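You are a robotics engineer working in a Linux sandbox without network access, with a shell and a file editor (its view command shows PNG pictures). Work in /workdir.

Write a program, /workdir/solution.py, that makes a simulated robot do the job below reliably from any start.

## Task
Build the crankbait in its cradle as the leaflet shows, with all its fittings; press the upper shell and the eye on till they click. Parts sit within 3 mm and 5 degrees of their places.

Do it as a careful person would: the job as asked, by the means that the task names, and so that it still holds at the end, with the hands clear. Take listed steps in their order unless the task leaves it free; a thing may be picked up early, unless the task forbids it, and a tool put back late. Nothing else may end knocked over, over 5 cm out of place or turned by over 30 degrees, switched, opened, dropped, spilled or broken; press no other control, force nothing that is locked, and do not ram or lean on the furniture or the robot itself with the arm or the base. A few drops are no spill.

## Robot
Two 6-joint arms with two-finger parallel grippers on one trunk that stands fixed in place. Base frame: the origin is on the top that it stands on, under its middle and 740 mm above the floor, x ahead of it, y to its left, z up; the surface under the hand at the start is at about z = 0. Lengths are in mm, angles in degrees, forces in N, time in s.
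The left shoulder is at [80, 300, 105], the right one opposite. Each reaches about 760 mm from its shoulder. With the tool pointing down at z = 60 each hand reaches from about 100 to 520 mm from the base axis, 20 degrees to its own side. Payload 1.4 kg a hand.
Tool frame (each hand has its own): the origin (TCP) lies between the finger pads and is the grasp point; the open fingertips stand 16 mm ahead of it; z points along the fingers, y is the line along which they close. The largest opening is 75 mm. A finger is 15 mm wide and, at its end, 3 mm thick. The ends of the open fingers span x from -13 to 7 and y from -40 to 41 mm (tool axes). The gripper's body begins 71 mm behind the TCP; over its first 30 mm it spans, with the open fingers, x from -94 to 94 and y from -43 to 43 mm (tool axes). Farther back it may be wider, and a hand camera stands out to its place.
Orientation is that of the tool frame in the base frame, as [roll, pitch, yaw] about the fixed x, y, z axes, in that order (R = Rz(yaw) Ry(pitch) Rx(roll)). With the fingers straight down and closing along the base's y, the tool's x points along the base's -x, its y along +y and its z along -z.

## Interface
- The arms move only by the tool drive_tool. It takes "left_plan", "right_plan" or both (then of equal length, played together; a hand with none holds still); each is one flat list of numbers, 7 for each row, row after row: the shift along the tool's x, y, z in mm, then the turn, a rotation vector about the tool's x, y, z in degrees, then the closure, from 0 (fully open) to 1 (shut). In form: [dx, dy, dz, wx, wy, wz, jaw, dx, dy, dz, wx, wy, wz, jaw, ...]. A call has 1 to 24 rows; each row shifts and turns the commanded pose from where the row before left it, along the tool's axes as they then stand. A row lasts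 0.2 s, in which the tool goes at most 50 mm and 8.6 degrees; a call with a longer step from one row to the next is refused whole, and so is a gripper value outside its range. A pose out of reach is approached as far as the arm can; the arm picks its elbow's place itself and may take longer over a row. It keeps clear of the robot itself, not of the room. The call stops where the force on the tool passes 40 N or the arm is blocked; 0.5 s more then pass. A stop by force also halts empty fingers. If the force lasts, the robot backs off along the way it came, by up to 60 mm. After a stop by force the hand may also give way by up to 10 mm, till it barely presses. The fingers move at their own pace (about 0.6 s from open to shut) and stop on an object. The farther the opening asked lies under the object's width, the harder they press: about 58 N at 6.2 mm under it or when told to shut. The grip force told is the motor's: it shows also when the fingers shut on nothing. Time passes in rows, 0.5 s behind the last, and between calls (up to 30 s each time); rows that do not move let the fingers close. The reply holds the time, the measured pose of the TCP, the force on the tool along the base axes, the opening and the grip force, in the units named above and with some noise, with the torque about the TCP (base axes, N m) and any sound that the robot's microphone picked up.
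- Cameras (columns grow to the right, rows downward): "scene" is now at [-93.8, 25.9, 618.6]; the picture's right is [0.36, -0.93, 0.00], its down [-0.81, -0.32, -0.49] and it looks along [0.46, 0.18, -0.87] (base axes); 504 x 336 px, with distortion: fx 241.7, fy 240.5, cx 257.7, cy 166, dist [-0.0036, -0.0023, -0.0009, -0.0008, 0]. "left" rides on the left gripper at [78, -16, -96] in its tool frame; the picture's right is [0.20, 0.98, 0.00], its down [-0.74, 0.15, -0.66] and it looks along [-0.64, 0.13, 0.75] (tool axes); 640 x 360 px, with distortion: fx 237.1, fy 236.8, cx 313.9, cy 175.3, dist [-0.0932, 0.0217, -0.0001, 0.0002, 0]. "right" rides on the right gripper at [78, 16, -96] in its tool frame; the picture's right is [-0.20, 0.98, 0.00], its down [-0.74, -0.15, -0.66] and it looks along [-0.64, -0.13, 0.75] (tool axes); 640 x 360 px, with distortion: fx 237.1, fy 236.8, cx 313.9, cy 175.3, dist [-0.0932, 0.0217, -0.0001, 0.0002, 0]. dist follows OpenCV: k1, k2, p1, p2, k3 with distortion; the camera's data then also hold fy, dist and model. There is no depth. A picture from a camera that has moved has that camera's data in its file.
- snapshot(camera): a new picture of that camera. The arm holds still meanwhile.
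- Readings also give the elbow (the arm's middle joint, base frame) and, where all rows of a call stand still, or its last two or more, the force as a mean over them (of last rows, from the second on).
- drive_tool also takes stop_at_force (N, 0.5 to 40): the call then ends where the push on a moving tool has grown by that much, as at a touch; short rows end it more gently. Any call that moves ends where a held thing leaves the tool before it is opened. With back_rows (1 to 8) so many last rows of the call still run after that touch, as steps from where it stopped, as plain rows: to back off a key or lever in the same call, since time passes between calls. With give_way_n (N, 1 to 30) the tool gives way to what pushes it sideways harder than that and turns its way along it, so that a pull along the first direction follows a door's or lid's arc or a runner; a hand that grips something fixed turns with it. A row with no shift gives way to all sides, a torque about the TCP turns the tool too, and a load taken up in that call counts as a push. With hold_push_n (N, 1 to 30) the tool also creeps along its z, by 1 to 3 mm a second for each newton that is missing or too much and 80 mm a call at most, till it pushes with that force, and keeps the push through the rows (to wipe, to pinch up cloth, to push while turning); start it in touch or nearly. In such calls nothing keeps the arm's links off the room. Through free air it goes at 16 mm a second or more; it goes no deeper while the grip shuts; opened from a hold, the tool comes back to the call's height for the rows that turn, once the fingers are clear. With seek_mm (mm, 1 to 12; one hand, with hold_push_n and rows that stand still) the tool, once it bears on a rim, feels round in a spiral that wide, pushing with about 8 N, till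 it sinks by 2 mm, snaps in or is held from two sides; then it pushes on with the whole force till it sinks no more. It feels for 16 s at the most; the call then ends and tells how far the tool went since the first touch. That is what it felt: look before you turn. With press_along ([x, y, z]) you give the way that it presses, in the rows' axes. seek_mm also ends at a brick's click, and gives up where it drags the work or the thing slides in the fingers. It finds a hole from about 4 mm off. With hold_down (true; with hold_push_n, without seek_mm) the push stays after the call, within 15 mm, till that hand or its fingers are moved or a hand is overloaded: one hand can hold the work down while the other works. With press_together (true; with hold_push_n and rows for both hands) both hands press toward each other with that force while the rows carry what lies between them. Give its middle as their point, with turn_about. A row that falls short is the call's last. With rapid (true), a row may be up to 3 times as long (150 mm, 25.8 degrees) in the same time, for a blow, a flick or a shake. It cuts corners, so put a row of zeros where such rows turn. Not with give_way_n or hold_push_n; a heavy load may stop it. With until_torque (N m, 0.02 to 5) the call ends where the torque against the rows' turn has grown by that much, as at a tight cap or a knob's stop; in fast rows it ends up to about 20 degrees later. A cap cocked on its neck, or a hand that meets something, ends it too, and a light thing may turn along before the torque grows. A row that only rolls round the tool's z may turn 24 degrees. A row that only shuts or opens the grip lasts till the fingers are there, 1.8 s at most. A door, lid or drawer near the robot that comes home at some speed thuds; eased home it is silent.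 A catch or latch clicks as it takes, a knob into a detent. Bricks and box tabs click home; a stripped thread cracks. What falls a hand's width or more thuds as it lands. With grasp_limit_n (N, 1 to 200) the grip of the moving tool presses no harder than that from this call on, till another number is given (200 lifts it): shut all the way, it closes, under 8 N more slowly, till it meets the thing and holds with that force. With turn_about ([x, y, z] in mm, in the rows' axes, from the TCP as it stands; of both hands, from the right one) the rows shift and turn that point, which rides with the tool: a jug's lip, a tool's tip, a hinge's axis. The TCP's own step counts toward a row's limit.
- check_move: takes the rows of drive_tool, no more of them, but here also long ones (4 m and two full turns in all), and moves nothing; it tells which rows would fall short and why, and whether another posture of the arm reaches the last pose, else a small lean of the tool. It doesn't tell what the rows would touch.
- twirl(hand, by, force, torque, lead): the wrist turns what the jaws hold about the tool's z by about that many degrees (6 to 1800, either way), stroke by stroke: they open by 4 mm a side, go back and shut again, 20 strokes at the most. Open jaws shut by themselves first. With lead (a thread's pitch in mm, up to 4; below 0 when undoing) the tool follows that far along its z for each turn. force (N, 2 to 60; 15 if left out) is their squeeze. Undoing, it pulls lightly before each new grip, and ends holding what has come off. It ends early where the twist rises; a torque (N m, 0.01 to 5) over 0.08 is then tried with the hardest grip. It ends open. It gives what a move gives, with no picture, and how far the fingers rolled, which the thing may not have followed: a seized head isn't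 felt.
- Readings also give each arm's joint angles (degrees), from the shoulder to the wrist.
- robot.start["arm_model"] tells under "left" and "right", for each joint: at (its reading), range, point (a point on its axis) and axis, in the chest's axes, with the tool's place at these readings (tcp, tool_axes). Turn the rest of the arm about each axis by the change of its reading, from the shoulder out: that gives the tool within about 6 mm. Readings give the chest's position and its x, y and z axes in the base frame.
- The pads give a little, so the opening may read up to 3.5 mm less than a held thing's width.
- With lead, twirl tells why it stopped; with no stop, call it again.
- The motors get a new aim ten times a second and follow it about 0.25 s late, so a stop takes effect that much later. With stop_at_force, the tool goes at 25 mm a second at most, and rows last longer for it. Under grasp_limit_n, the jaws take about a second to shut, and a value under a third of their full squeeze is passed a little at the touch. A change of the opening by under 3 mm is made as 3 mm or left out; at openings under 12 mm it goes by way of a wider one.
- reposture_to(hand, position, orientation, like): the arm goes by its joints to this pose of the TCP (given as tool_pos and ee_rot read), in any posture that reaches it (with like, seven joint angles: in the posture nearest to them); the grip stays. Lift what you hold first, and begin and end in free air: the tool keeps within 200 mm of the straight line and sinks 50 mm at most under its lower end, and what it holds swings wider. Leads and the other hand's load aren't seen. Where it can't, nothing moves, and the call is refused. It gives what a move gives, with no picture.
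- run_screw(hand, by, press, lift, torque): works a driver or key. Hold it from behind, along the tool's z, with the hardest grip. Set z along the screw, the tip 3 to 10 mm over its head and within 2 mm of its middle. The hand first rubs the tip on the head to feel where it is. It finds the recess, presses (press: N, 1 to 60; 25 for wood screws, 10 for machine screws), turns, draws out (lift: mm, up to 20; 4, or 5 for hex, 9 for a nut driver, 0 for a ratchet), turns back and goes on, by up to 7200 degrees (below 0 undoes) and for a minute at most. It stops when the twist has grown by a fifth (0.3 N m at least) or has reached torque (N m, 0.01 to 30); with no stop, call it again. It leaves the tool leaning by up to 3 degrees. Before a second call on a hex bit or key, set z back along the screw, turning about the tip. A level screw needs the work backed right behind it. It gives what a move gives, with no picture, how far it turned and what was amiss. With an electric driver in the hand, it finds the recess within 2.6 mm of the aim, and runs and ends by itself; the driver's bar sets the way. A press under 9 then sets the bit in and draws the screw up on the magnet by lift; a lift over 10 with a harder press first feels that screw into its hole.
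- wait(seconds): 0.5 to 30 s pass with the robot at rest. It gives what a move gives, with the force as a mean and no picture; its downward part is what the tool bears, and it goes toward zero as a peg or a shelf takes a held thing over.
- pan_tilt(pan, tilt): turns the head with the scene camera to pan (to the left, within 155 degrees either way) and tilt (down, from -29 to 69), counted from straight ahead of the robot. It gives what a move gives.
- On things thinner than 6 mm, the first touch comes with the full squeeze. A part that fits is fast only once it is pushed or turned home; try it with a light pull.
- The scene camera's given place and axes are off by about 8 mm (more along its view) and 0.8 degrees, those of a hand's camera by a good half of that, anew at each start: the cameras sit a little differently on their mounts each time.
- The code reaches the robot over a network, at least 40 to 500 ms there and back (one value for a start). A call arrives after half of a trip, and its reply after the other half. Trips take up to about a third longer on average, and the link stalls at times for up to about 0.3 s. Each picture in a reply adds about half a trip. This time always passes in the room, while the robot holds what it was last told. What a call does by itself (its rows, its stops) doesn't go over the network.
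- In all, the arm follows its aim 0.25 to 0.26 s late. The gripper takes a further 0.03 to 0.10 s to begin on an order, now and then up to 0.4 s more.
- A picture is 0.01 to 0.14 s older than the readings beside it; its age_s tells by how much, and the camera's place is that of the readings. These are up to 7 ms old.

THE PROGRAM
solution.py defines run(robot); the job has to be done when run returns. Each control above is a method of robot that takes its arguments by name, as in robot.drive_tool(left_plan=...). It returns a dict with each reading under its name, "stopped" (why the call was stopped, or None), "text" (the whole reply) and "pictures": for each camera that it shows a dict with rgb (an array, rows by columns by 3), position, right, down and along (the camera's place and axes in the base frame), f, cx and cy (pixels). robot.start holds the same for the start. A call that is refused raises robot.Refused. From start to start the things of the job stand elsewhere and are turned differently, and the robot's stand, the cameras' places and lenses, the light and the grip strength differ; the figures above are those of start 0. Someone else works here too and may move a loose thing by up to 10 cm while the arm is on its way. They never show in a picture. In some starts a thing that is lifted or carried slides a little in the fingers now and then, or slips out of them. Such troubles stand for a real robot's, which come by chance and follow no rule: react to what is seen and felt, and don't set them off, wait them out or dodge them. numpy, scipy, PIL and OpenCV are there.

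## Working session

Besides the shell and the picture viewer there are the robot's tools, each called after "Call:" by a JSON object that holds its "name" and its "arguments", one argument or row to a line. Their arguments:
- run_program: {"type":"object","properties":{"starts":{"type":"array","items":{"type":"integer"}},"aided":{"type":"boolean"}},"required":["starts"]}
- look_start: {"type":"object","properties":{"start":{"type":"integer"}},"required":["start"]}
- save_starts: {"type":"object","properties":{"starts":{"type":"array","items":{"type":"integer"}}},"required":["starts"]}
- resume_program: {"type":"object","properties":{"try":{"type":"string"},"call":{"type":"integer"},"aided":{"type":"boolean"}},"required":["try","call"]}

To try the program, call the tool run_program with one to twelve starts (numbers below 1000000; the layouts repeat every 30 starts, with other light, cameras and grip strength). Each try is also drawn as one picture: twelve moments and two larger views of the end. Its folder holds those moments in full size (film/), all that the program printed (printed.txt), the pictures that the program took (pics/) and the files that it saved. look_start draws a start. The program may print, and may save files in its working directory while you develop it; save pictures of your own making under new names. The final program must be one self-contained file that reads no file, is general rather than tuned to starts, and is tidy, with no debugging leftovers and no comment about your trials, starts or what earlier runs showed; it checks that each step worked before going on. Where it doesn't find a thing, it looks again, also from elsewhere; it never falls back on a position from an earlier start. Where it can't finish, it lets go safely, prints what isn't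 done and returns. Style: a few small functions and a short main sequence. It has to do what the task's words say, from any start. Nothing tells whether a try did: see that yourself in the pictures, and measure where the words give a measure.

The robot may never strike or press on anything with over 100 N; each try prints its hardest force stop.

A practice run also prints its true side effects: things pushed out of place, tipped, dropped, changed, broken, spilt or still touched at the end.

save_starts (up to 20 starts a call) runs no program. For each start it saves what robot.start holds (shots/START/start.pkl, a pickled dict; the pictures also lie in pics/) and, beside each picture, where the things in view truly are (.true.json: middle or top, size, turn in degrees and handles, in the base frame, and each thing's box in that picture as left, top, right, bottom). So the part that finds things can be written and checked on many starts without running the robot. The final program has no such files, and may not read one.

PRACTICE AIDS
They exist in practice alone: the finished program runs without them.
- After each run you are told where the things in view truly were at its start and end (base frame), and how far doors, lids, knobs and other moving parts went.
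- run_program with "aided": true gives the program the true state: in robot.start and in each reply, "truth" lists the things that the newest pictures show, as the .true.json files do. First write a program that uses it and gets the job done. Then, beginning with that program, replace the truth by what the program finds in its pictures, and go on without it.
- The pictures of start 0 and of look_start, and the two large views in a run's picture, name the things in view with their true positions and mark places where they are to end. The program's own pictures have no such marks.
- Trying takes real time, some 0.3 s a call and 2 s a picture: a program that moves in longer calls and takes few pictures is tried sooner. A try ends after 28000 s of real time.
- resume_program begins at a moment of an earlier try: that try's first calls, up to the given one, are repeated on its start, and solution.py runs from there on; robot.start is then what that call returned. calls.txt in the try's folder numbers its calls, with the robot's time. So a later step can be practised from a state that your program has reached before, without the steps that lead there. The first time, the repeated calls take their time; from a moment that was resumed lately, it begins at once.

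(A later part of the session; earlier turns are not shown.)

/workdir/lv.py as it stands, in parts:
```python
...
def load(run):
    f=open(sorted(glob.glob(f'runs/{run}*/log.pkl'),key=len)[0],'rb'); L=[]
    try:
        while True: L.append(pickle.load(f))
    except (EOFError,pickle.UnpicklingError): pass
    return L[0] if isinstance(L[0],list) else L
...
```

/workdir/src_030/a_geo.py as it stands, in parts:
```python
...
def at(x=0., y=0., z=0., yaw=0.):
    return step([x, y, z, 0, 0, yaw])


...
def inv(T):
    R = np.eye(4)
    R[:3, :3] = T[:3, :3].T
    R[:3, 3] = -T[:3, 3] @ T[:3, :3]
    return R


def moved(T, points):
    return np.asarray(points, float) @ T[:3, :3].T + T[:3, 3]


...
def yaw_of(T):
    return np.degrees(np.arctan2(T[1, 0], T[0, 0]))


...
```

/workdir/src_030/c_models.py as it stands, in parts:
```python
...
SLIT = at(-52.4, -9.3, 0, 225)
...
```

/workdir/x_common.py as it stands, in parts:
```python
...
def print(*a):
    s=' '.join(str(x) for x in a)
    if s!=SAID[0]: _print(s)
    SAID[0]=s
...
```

```bash
cd /workdir && cat > t45.py <<'EOF'
from lv import *
for run in sys.argv[1:]:
    L=load(run); last=None; on=False; clock=0; print(run)
    for e in L:
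        if e['kind']=='drive_tool': clock=e['r']['clock']
        if e['kind']!='look': continue
        on|=e['tag']=='lip' and 'seated' in e['where']
        if not on: continue
        g=lambda n:[t for t in e['truth'] if t['name']==n]
        lip,lo,cr=g('diving lip'),g('lower lure shell'),g('lure cradle')
        if not(lip and lo): continue
        T=at(*lo[0]['centre'][:2],0,lo[0]['yaw'])@SLIT
        p=moved(inv(T),lip[0]['centre']); y=(lip[0]['yaw']-yaw_of(T)+90)%180-90
        s='lip %s y%d t%d  shell %s y%d t%d  -> %.1f %.1f %.0f'%([int(x) for x in lip[0]['centre']],lip[0]['yaw'],lip[0]['tilt'],[int(x) for x in lo[0]['centre']],lo[0]['yaw'],lo[0]['tilt'],p[0]-24,p[1],y)
        if s!=last: print('  #%d t%d %-11s %-24s'%(e['n'],clock,e['tag'],e['where'][:24]),s)
        last=s
EOF
python t45.py 028_start127 029_start127 026_start66 026_start34 028_start120 028_start146 026_start44 | cut -c1-150
```

```text
028_start127
  #373 t752 lip         view<seated<g            lip [197, 158, 24] y-135 t0  shell [266, 186, 20] y1 t0  -> 0.4 0.3 -1
  #400 t809 fin         track<watch<hook_in      lip [196, 158, 24] y-133 t0  shell [264, 186, 20] y1 t0  -> -0.3 1.0 1
  #434 t868 upper shell track<watch<work_in      lip [195, 157, 24] y-133 t4  shell [264, 186, 20] y1 t0  -> 1.2 1.0 1
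  #438 t872 upper shell track<hover<insert       lip [195, 156, 24] y-133 t0  shell [264, 186, 20] y1 t0  -> 1.9 1.7 1
  #443 t882 upper shell track<watch<work_in      lip [194, 155, 24] y-133 t0  shell [264, 186, 20] y1 t0  -> 3.3 1.7 1
  #472 t939 eye         refit<pick<advance       lip [194, 155, 24] y-133 t0  shell [265, 186, 20] y1 t0  -> 4.0 0.9 1
  #519 t1041 eye         hover<press<g            lip [193, 156, 24] y-130 t0  shell [265, 186, 20] y-1 t0  -> 5.0 2.0 6
  #528 t1067 eye         hover<press<g            lip [194, 156, 24] y-131 t0  shell [266, 186, 20] y-1 t0  -> 5.0 2.0 5
029_start127
  #409 t881 lip         view<seated<g            lip [197, 158, 24] y-135 t0  shell [266, 186, 20] y1 t0  -> 0.4 0.3 -1
  #433 t928 fin         track<watch<hook_in      lip [196, 158, 24] y-133 t0  shell [264, 186, 20] y1 t0  -> -0.3 1.0 1
  #467 t986 upper shell track<watch<work_in      lip [194, 157, 24] y-134 t1  shell [264, 186, 20] y1 t0  -> 1.9 0.3 0
  #471 t990 upper shell track<hover<insert       lip [194, 157, 24] y-134 t0  shell [264, 186, 20] y1 t0  -> 1.9 0.3 0
  #476 t1000 upper shell track<watch<work_in      lip [194, 156, 24] y-133 t1  shell [264, 186, 20] y1 t0  -> 2.6 1.0 1
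  #478 t1003 upper shell track<watch<work_in      lip [194, 157, 24] y-133 t0  shell [264, 186, 20] y1 t0  -> 1.9 0.3 1
  #497 t1047 eye         refit<close_in<pick      lip [194, 157, 24] y-134 t0  shell [265, 186, 20] y1 t0  -> 2.6 -0.5 0
  #519 t1088 eye         watch<work_in<g          lip [194, 157, 24] y-131 t0  shell [265, 187, 20] y0 t0  -> 3.8 1.5 4
  #521 t1092 eye         watch<work_in<g          lip [193, 157, 24] y-130 t0  shell [264, 186, 20] y-1 t0  -> 3.6 2.0 6
026_start66
  #325 t645 lip         view<seated<g            lip [273, -223, 24] y-94 t0  shell [308, -157, 20] y40 t0  -> 1.2 1.4 1
  #355 t712 fin         track<watch<hook_in      lip [273, -223, 24] y-93 t0  shell [307, -158, 20] y41 t0  -> -0.4 1.1 1
  #360 t719 fin         view<seated<g            lip [273, -223, 24] y-93 t0  shell [308, -158, 20] y41 t0  -> -0.3 0.1 1
  #390 t783 fin         track<watch<hook_in      lip [273, -224, 24] y-93 t0  shell [307, -158, 20] y41 t0  -> 0.6 1.2 1
  #451 t925 upper shell track<watch<work_in      lip [272, -225, 24] y-93 t2  shell [307, -158, 20] y41 t0  -> 1.6 0.2 1
  #453 t928 upper shell track<watch<work_in      lip [271, -226, 24] y-94 t5  shell [307, -158, 19] y41 t0  -> 2.7 -0.7 0
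  #457 t933 upper shell track<hover<insert       lip [272, -227, 24] y-94 t0  shell [307, -158, 20] y41 t0  -> 3.6 0.4 0
  #464 t946 upper shell track<watch<work_in      lip [272, -227, 24] y-94 t0  shell [308, -158, 20] y41 t0  -> 3.7 -0.6 0
  #466 t950 upper shell track<watch<work_in      lip [272, -227, 24] y-93 t0  shell [307, -158, 20] y40 t0  -> 4.2 1.6 2
  #484 t996 eye         refit<pick<advance       lip [272, -227, 24] y-93 t0  shell [308, -158, 20] y41 t0  -> 3.7 -0.6 1
  #507 t1044 eye         watch<work_in<g          lip [272, -227, 24] y-93 t0  shell [307, -158, 20] y40 t0  -> 4.2 1.6 2
  #512 t1054 eye         view<seated<g            lip [272, -227, 24] y-93 t0  shell [308, -158, 20] y40 t0  -> 4.2 0.6 2
026_start34
  #421 t871 lip         view<seated<g            lip [214, 180, 24] y-128 t0  shell [280, 216, 20] y8 t0  -> 0.8 -0.6 -1
  #447 t926 fin         track<watch<hook_in      lip [214, 179, 24] y-127 t0  shell [278, 216, 20] y9 t0  -> -0.1 0.4 -1
  #476 t979 upper shell track<watch<line_up      lip [214, 179, 24] y-127 t1  shell [278, 216, 20] y9 t0  -> -0.1 0.4 -1
  #478 t983 upper shell track<watch<line_up      lip [214, 179, 24] y-127 t0  shell [278, 216, 20] y9 t0  -> -0.1 0.4 -1
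  #483 t992 upper shell track<watch<work_in      lip [214, 179, 24] y-127 t0  shell [279, 216, 20] y9 t0  -> 0.5 -0.4 -1
  #485 t995 upper shell track<watch<work_in      lip [214, 179, 24] y-127 t0  shell [278, 216, 20] y9 t2  -> -0.1 0.4 -1
  #490 t1003 upper shell view<seated<g            lip [214, 179, 24] y-127 t0  shell [278, 216, 20] y9 t0  -> -0.1 0.4 -1
  #504 t1042 eye         refit<pick<advance       lip [214, 179, 24] y-127 t0  shell [279, 216, 20] y9 t0  -> 0.5 -0.4 -1
  #524 t1080 eye         watch<work_in<g          lip [213, 180, 24] y-123 t0  shell [278, 217, 20] y7 t0  -> 1.5 2.0 5
  #529 t1087 eye         view<seated<g            lip [213, 180, 24] y-123 t0  shell [279, 217, 20] y7 t0  -> 2.2 1.2 5
028_start120
  #413 t863 lip         view<seated<g            lip [224, 179, 24] y179 t0  shell [293, 147, 20] y-46 t0  -> 1.9 -0.3 0
  #434 t905 fin         track<watch<hook_in      lip [224, 179, 24] y179 t0  shell [293, 148, 20] y-45 t0  -> 1.4 -0.5 -1
  #470 t968 upper shell view<seated<g            lip [224, 179, 24] y179 t0  shell [292, 148, 20] y-46 t0  -> 0.9 0.7 0
  #484 t1009 eye         refit<pick<advance       lip [224, 179, 24] y179 t0  shell [293, 148, 20] y-46 t0  -> 1.9 0.7 0
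  #500 t1038 eye         watch<line_up<work_in    lip [224, 179, 24] y179 t0  shell [293, 147, 20] y-46 t0  -> 1.9 -0.3 0
  #503 t1044 eye         watch<work_in<g          lip [224, 180, 24] y-178 t0  shell [293, 148, 20] y-47 t0  -> 2.4 0.9 4
  #508 t1051 eye         view<seated<g            lip [224, 180, 24] y179 t0  shell [294, 148, 20] y-47 t0  -> 3.4 0.9 1
028_start146
  #330 t761 lip         view<seated<g            lip [191, 191, 24] y-148 t0  shell [265, 202, 20] y-12 t0  -> 0.4 -0.6 -1
  #350 t809 fin         track<watch<hook_in      lip [190, 191, 24] y-147 t0  shell [263, 202, 20] y-12 t0  -> -0.4 -0.1 0
  #387 t890 upper shell track<watch<work_in      lip [189, 191, 24] y-147 t5  shell [263, 202, 20] y-12 t0  -> 0.4 -0.6 0
  #391 t896 upper shell track<hover<insert       lip [189, 190, 24] y-147 t0  shell [263, 202, 20] y-12 t0  -> 1.0 0.2 0
  #396 t907 upper shell track<watch<work_in      lip [189, 190, 24] y-146 t4  shell [263, 202, 20] y-12 t0  -> 1.0 0.2 1
  #398 t911 upper shell track<watch<work_in      lip [188, 190, 24] y-147 t0  shell [264, 202, 20] y-12 t1  -> 2.6 -0.9 0
  #403 t919 upper shell view<seated<g            lip [188, 190, 24] y-147 t0  shell [264, 202, 20] y-12 t0  -> 2.6 -0.9 0
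  #440 t1017 eye         view<seated<g            lip [188, 190, 24] y-147 t0  shell [264, 202, 20] y-13 t0  -> 3.2 0.4 1
026_start44
  #333 t735 lip         view<seated<g            lip [225, 155, 24] y-158 t0  shell [300, 154, 20] y-22 t0  -> 1.0 0.3 -1
  #351 t774 fin         track<watch<hook_in      lip [224, 155, 24] y-157 t0  shell [298, 154, 19] y-22 t0  -> 0.1 0.6 0
  #355 t780 fin         track<hover<insert       lip [224, 155, 24] y-157 t0  shell [298, 154, 20] y-22 t0  -> 0.1 0.6 0
  #359 t791 fin         track<watch<hook_in      lip [224, 155, 24] y-157 t0  shell [298, 154, 19] y-22 t0  -> 0.1 0.6 0
  #369 t813 fin         track<watch<hook_in      lip [224, 155, 24] y-157 t0  shell [298, 154, 20] y-22 t0  -> 0.1 0.6 0
  #398 t868 upper shell track<watch<work_in      lip [222, 156, 24] y-157 t2  shell [298, 154, 20] y-22 t0  -> 1.5 -1.1 0
  #402 t873 upper shell track<hover<insert       lip [222, 155, 24] y-158 t0  shell [298, 154, 20] y-22 t0  -> 1.9 -0.1 -1
  #407 t884 upper shell track<watch<work_in      lip [222, 155, 24] y-157 t0  shell [298, 154, 20] y-22 t0  -> 1.9 -0.1 0
  #427 t932 eye         refit<pick<advance       lip [222, 155, 24] y-157 t0  shell [299, 154, 20] y-22 t0  -> 2.9 -0.5 0
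```

```bash
cd /workdir && wc -l src/* && cat src/z_main.py src/j_skills.py
```

```text
   77 src/a_geo.py
  112 src/b_shape.py
  152 src/c_models.py
  221 src/d_fit.py
  287 src/e_arm.py
  162 src/f_parts.py
  112 src/g_bench.py
  176 src/h_plan.py
  350 src/i_find.py
  331 src/j_skills.py
  111 src/z_main.py
 2091 total


# ---------------------------------------------------------------- the job

def recover(bench):
    """After trouble: lifts the hands clear, and keeps them from the postures in which they met it."""
    for arm in bench.arms:
        if not arm.parked and arm.T[2, 3] < 90:
            arm.snags.append(arm.q)
            with contextlib.suppress(Trouble):
                rise(arm)


def accept(bench, part):
    """Takes a part to be done. A shell is a landmark from then on."""
    part.placed, part.tries = True, 0
    if part.shell:
        bench.mark(part, part.goal)
    bench.bumps[:] = -1
    for arm in bench.arms:
        arm.snags.clear()


def in_place(bench, part):
    """Whether a part lies in its seat. If it does not, it is then known how it lies."""
    if part.flat and part.anchor is bench.board:
        return False
    if part.inserted and not part.balked and seated(bench, part):
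        return True
    find(bench, part)
    T = part.T
    if norm(part.middle - moved(part.goal, part.shape.middle)) > 5:
        level_off(bench, part)
    elif not part.balked:
        part.doubt()
        if seated(bench, part):
            return True
        part.put(T)
    return False


def place(bench, part):
    """Carries a held part on. One that has balked is set down, and what may have been in its way is checked."""
    if not part.balked:
        part.balked = not carry(bench, part)
        return
    part.balked = False
    for other in bench.parts:
        if other.placed and (other is part.host or part.shape is UPPER):
            other.doubt()
    carry(bench, part, aside=True)


def advance(bench, part):
    """Brings a part one step nearer to being done."""
    for arm in bench.arms:
        if arm.load and arm.load is not part:
            carry(bench, arm.load, aside=True)
    if part.held:
        place(bench, part)
    elif bench.snapped(part):
        accept(bench, part)
    elif not in_place(bench, part):
        if pick(bench, part):
            place(bench, part)
        else:
            carry(bench, part, aside=True)
    elif part.spots and not any(press(bench, part, spot) for spot in part.spots):
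        part.balked = True
    else:
        accept(bench, part)


def assemble(bench):
    while part := next((part for part in bench.parts if not part.placed), None):
        part.tries += 1
        if part.tries > 20:
            raise Trouble(f'the {part.name} would not go in')
        try:
            if not bench.surveyed or part.tries == 11:
                get_bearings(bench)
            advance(bench, part)
        except (Trouble, ValueError) as trouble:
            print(f'{trouble}; trying again')
            part.flat = False
            recover(bench)


def withdraw(bench):
    """Sets down what a hand still holds, and takes both hands away."""
    for arm in bench.arms:
        with contextlib.suppress(Trouble):
            if arm.load:
                carry(bench, arm.load, aside=True)
        with contextlib.suppress(Trouble):
            if arm.load:
                let_down(bench, arm)
        with contextlib.suppress(Trouble):
            park(bench, arm)


def run(robot):
    bench = Bench(robot)
    try:
        for arm in bench.arms:
            calibrate(arm)
        assemble(bench)
    except Trouble as trouble:
        print(f'Stopped: {trouble}. Not done:', ', '.join(part.name for part in bench.parts if not part.placed))
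    finally:
        withdraw(bench)


# ---------------------------------------------------------------- handling the parts

def calibrate(arm):
    """Finds from how the fingers show where a camera truly sits on its hand, and what colour the mat has in it."""
    views, T = [], inv(arm.mount)
    for opening in (75, 50, 25):
        arm.set_jaws(opening)
        picture = arm.snapshot()
        picture.camera = at()
        views.append((picture, fingers(arm.opening)))
    cov = upright(T, 4, 4, 8, .4, .4, .4)
    firsts = [locate(*views[-1], [at(z=z) @ T], cov, 20).T for z in range(-25, 26, 5)]
    arm.mount = inv(best(fit(views, first, cov, (6, 4, 3, 2, 1.5), T) for first in firsts).T)
    hues = picture.hues()
    cast = np.median(sample(hues, picture.pixels(moved(inv(arm.mount), views[-1][1].inner))[None])[0], 0) - (.2, .11)
    for reach in (.08, .05):
        cast = np.median(np.vstack([hues[norm(hues - cast, axis=2) < reach], cast]), 0)
    arm.cast = cast


def refit(bench, arm, part, reach):
    """Fits a lying part anew from where the hand is."""
    sigmas = (reach / 4, reach / 4, *((.1, .1, .1) if part.flat else (3, 3, 3)), reach / 3)
    found = locate(bench.look(arm), part.shape, [part.T], sigmas, reach)
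    if found.score < (.35 if part.slug else .45):
        raise Trouble(f'the {part.name} is not where it was')
    part.put(found.T, part.anchor)


def in_hand(offset, *sigmas):
    """A spread along the tool's axes and about the pads, told in the axes of what they hold."""
    J = np.array([unstep(inv(offset) @ PADS @ step(d) @ inv(PADS) @ offset) for d in .01 * np.eye(6)]).T / .01
    return J @ spread(*sigmas) @ J.T


def slip(part, offset):
    """How a part at an offset from the tool has moved between the pads since they closed."""
    return unstep(inv(PADS) @ offset @ part.grip.T @ PADS)


def clamped(part, swing=0):
    """A part's pose in the tool frame as the pads allow it: slid along them or swung about them, and no more."""
    return PADS @ turn(y=swing) @ step(slip(part, part.offset) * [1, 0, 1, 0, 1, 0]) @ inv(PADS) @ inv(part.grip.T)


def track(bench, arm):
    """Sees how a part sits in the fingers. Round parts show little of that, so it takes more to move them."""
    part, picture = arm.load, bench.look(arm)
    twist = 1 if part.shape is LIP else 3
    cov = in_hand(part.offset, *((.7, .7, .1, .1, .1, 1) if part.round else (.3, .5, .3, 1, 3, twist)))
    found = fit([(picture, part.shape)], part.T, cov, (2.5, 2, 1.5), arm.T @ clamped(part))
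    if found.score < .85:
        swung = [arm.T @ clamped(part, swing) for swing in range(-24, 25, 8)]
        slid = locate(picture, part.shape, swung, in_hand(part.offset, 2.5, .5, 2.5, 1, 6, twist), 10)
        gain = slid.score * min(1, slid.count / max(found.count, 1)) - found.score
        swing = norm(unstep(inv(part.T) @ slid.T)[3:])
        possible = swing < 13 if part.round else abs(slip(part, inv(arm.T) @ slid.T)[[3, 5]]).max() < 2.7 * twist
        if possible and gain > (.15 if part.round else .03) + swing / 100:
            found = slid
    if found.score > (.62 if part.round else .5):
        part.put(found.T, arm)
    return picture


def release(bench, arm):
    """Stops pushing, lets a part settle between the loosened fingers, and lifts them clear."""
    part, arm.load, opening = arm.load, None, arm.opening
    arm.play([arm.q] * 2)
    if part:
        part.put(part.T)
        arm.set_jaws(opening + 4.5)
    arm.gape = opening + 2 * GAP
    rise(arm)


def rise(arm):
    for height in (HOVER, HOVER / 2, HOVER / 4):
        if arm.solve(at(z=height) @ arm.T)[1] > -1:
            return arm.move(at(z=height) @ arm.T, 8)


def gap_under(arm, T, heights):
    """How far a hand and what it holds would be over a height map in a pose."""
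    return -sunk([heights], T[None], cloud(arm))[0][0]


def descend(arm, T, touch):
    """Goes down to a pose and makes up for how far the hand lags, or goes on till the fingertips touch the floor."""
    if touch:
        return arm.move(at(z=-4) @ T, 4)
    lag = 0
    for leeway in (.7, .7, 2, 2, 2):
        arm.move(at(z=-lag) @ T, 5)
        miss = arm.T[2, 3] - T[2, 3]
        if miss < leeway or lag > 6:
            break
        lag += min(miss, 1 + miss / 3)


def poke(bench, point, lift):
    """The arm and the tool pose that best bring the shut fingertips to a point, as squarely as can be."""
    ways = np.array(list(itertools.product(range(0, 360, 15), range(-30, 41, 5))))
    tools, ground = np.array([pinch(*point, point[2], yaw, lean) for yaw, lean in ways]), bench.ground()
    costs = np.array([effort(arm, at(z=lift) @ tools, -2 * GAP, ground) + (ways[:, 1] + 3) ** 2 / 20 + arm.parked
                      for arm in bench.arms])
    a, k = np.unravel_index(costs.argmin(), costs.shape)
    if not np.isfinite(costs[a, k]):
        raise Trouble('no fingertip gets there')
    bench.arms[a].set_jaws(0, 30)
    return bench.arms[a], tools[k]


def rake(bench, part):
    """Shoves a part with the shut fingers over free ground, if it can toward the middle of the nearer arm's reach."""
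    middle, floor, body = part.middle, bench.floor(part), grown(bench.solid([part]), 5)
    inward = (bench.arms[int(middle[1] < 0)].links.points[0] - middle) * (1, 1, 0)
    corners, options = moved(part.T, part.shape.corners), []
    higher = np.maximum(floor, bench.bumps) > corners[:, 2].min() + 7
    for yaw in range(-165, 181, 15):
        way = moved(turn(z=yaw), unit(inward * (norm(inward) - 260)))
        behind = middle - np.arange(120)[:, None] * way
        start = behind[(body[cells(behind)] > 0).sum() + 8]
        swept = [start + level(circle(0, 0, 9), 0), corners + 20 * way, corners + 45 * way]
        options.append((sum(higher[cells(points)].mean() for points in swept) + abs(yaw) / 900, start, way))
    _, start, way = min(options, key=lambda option: option[0])
    arm, T = poke(bench, np.r_[start[:2], grown(floor, 8)[cells(start)] + 1], 0)
    travel(bench, arm, at(z=HOVER) @ T)
    arm.settle(at(z=20) @ T)
    descend(arm, T, part.small)
    T = at(*60 * way) @ T
    arm.move(at(z=max(9 * part.shell, 4 - gap_under(arm, T, floor))) @ T, 3)
    arm.move(at(*-6 * way) @ arm.T)
    rise(arm)


def close_in(bench, arm, part, hold):
    """Brings the open fingers down around a part, to a tool pose in its frame."""
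    travel(bench, arm, at(z=HOVER) @ part.T @ hold)
    refit(bench, arm, part, 20)
    for _ in range(3):
        arm.settle(at(z=23 if part.shell else 18) @ part.T @ hold)
        refit(bench, arm, part, 8)
        if norm((part.T @ hold - arm.T)[:2, 3]) < 2.5:
            break
    descend(arm, part.T @ hold, not part.shell and gap_under(arm, part.T @ hold, bench.floor(part)) < 1.5)
    if (arm.T - part.T @ hold)[2, 3] > (4 if part.shape is EYE else 6):
        for x, y, z in moved(arm.T, [(1, side * arm.opening / 2, 16) for side in (1, -1)]) if part.shell else ():
            heap(bench.bumps, prism(circle(x, y, 7), -1, z + 3))
        raise Trouble(f'the fingers did not get down to the {part.name}')


def pick(bench, part):
    """Takes a part up; false if it is held askew, so that it has to be set down again."""
    try:
        arm, grip, pose, _, _ = route(bench, part)
    except Trouble:
        if part.anchor is None and bench.solid([bench.cradle])[cells(part.middle)] < 0:
            rake(bench, part)
        raise
    hold = inv(part.T) @ pose @ grip.T
    arm.set_jaws(grip.width + 2 * GAP)
    close_in(bench, arm, part, hold)
    arm.set_jaws(0, 60 if part.hook else 45)
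    if not .4 * grip.width < arm.opening or abs(arm.opening - grip.width + 1.5) > (7 if part.shell else 3):
        release(bench, arm)
        raise Trouble(f'the fingers missed the {part.name}')
    bench.look(arm)
    part.offset = step(unstep(inv(arm.T) @ part.T @ hold) * [1, 0, 1, 0, 1, 0]) @ inv(grip.T)
    part.anchor, part.grip, part.flat, part.clicks = arm, grip, False, bench.clicks
    arm.load, arm.gripping = part, arm.opening
    height = part.middle[2]
    rise(arm)
    if part.middle[2] < height + 5:
        release(bench, arm)
        raise Trouble(f'the {part.name} does not come up')
    track(bench, arm)
    return not part.shell or np.allclose(hold, grip.T, atol=1e-3)


class Seat:
    """The place that a held part goes to, and the tool poses over it."""

    def __init__(self, part, T, host=None):
        self.part, self.host, self.offset = part, host, inv(host.T) @ T if host else T

    @property
    def T(self):
        return self.host.T @ self.offset if self.host else self.offset

    def over(self, z, entry=np.eye(4)):
        return at(z=z) @ self.T @ entry @ inv(self.part.offset)

    def miss(self):
        return (self.part.T - self.T)[:3, 3]


def watch(bench, arm):
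    return bench.look(arm) if arm.load.round or arm.load.shape is HANGER else track(bench, arm)


def hover(bench, arm, T):
    """Takes a hand over the cradle, and looks where that is."""
    travel(bench, arm, T)
    (track if arm.load else Bench.look)(bench, arm)
    if not bench.oriented:
        check_cradle(bench, arm)
        travel(bench, arm, T)


def line_up(bench, arm, seat, *place, leeway=.7):
    """Brings a held part to a place over its seat, till the camera shows it there."""
    for _ in range(4):
        arm.settle(seat.over(*place))
        watch(bench, arm)
        if norm(((seat.over(*place) - arm.T) @ seat.part.offset)[:2, 3]) < leeway:
            break


def hook_in(bench, arm, part, seat, attempt):
    """Dips one corner of a part into its recess, pushes it into the corner there, and levels it.

    A part that has not caught slides on past its seat under that push.
    """
    for share in (1, .7, .45):
        entry = step(unstep(part.hook.entry) * share)
        if arm.solve(seat.over(part.depth, entry))[1] > 1:
            break
    line_up(bench, arm, seat, part.depth + 3, entry, leeway=1.2)
    way, dip = np.sign(part.hook.slide), seat.over(part.depth - 3.8 - attempt, entry)
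    push = 2.3 * seat.T[:3, :3] @ way - UP
    home = at(*seat.T[:3, :3] @ part.hook.slide * share) @ dip
    arm.bear(moved(part.offset, part.hook.corner), (dip, 0 * UP, 5), (home, push, 6), (home, push, 2),
             (seat.over(max(part.depth - 6, 0)), push, 5), (seat.over(0), push, 3), (seat.over(0), push - 2 * UP, 3))
    watch(bench, arm)
    miss = seat.T[:3, :3].T @ seat.miss() - .6 * way
    return norm(miss[:2]) < part.hook.leeway and miss[2] < max(part.depth - 6, 3.8)


def work_in(bench, arm, part, seat):
    """Lowers a part into its seat with a wiggle. If it stands on the rim instead, that shows how deep it is held."""
    line_up(bench, arm, seat, part.depth + 4)
    arm.move(seat.over(part.depth - 1), 2)
    arm.wiggle(seat.over(max(part.depth - 5, part.rise - 1.5)))
    ray = unit(seat.T[:3, 3] - watch(bench, arm).eye)
    if part.shape is EYE:
        if seat.miss()[2] > part.depth - .4:
            arm.wiggle(seat.over(-2.5))
            watch(bench, arm)
        return norm(seat.miss()[:2]) < 1.8
    if seat.miss()[2] > part.depth - 1.6:
        part.put(at(*ray * np.clip(.7 * (part.depth - seat.miss()[2]) / ray[2], -2, 2)) @ part.T, arm)
        return False
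    arm.wiggle(seat.over(part.rise - 1.5))
    watch(bench, arm)
    return seat.miss()[2] < part.depth - (3 if part.slug else 6 if part.spots else 4)


def insert(bench, arm, part, end):
    """Brings a held part over its seat and puts it in; false if it will not go.

    A slug may have swung in the fingers unseen, so it is also tried a little to either side.
    """
    place, across = inv(part.host.T) @ end, unit(np.cross((end @ inv(part.offset))[:3, 1], UP))
    for attempt, aside in enumerate((0, .7, 2, -2) if part.slug else (0, .7, 0)):
        seat = Seat(part, at(*aside * across - part.rise * UP) @ part.host.T @ place, part.host)
        hover(bench, arm, seat.over(HOVER))
        went = hook_in(bench, arm, part, seat, attempt) if part.hook else work_in(bench, arm, part, seat)
        if went or bench.snapped(part):
            release(bench, arm)
            part.doubt()
            return True
        arm.play([arm.q] * 2)
        rise(arm)
    return False


def set_down(bench, arm, part, end):
    seat = Seat(part, end)
    travel(bench, arm, seat.over(HOVER / 2))
    track(bench, arm)
    arm.settle(seat.over(5))
    track(bench, arm)
    arm.move(seat.over(-4), 1.5)
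    release(bench, arm)


def let_down(bench, arm):
    """Lowers what a hand holds on whatever lies beneath, and lets go."""
    drop = gap_under(arm, arm.T, np.maximum(bench.solid(), bench.floor(arm.load)))
    with contextlib.suppress(Trouble):
        arm.move(at(z=-drop - 3) @ arm.T, 5)
    release(bench, arm)


def carry(bench, part, aside=False):
    """Takes a held part to its seat, or to the mat where this grip won't do; false if it balks at its seat."""
    try:
        arm, _, _, end, seat = route(bench, part, aside)
    except Trouble:
        let_down(bench, part.anchor)
        raise
    if seat:
        return insert(bench, arm, part, end)
    set_down(bench, arm, part, end)
    return True


def push_home(bench, arm, part, aim, tip):
    arm.settle(at(z=9) @ part.goal @ aim)
    bench.look(arm)
    touch = at(z=-1) @ part.goal @ aim
    for force in (18, 28, 34):
        arm.bear(tip, (touch, 0 * UP, 7), (touch, -force * UP, 10), (touch, -force * UP, 6))
        if bench.snapped(part):
            break


def press(bench, part, spot):
    """Pushes on a spot of a part with the shut fingers, their edge a little past it; true once the part has clicked."""
    point = moved(part.goal, [*spot, part.shape.corners[:, 2].max()])
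    arm, T = poke(bench, point, 6)
    tip = moved(inv(T), point)
    aim = inv(part.goal) @ T @ at((tip[0] - PADS[0, 3]) / 2.8)
    hover(bench, arm, at(z=HOVER) @ part.goal @ aim)
    if part.shell or in_socket(bench.look(arm), part):
        push_home(bench, arm, part, aim, tip)
    arm.snags.append(arm.q)
    rise(arm)
    return bench.snapped(part)
```

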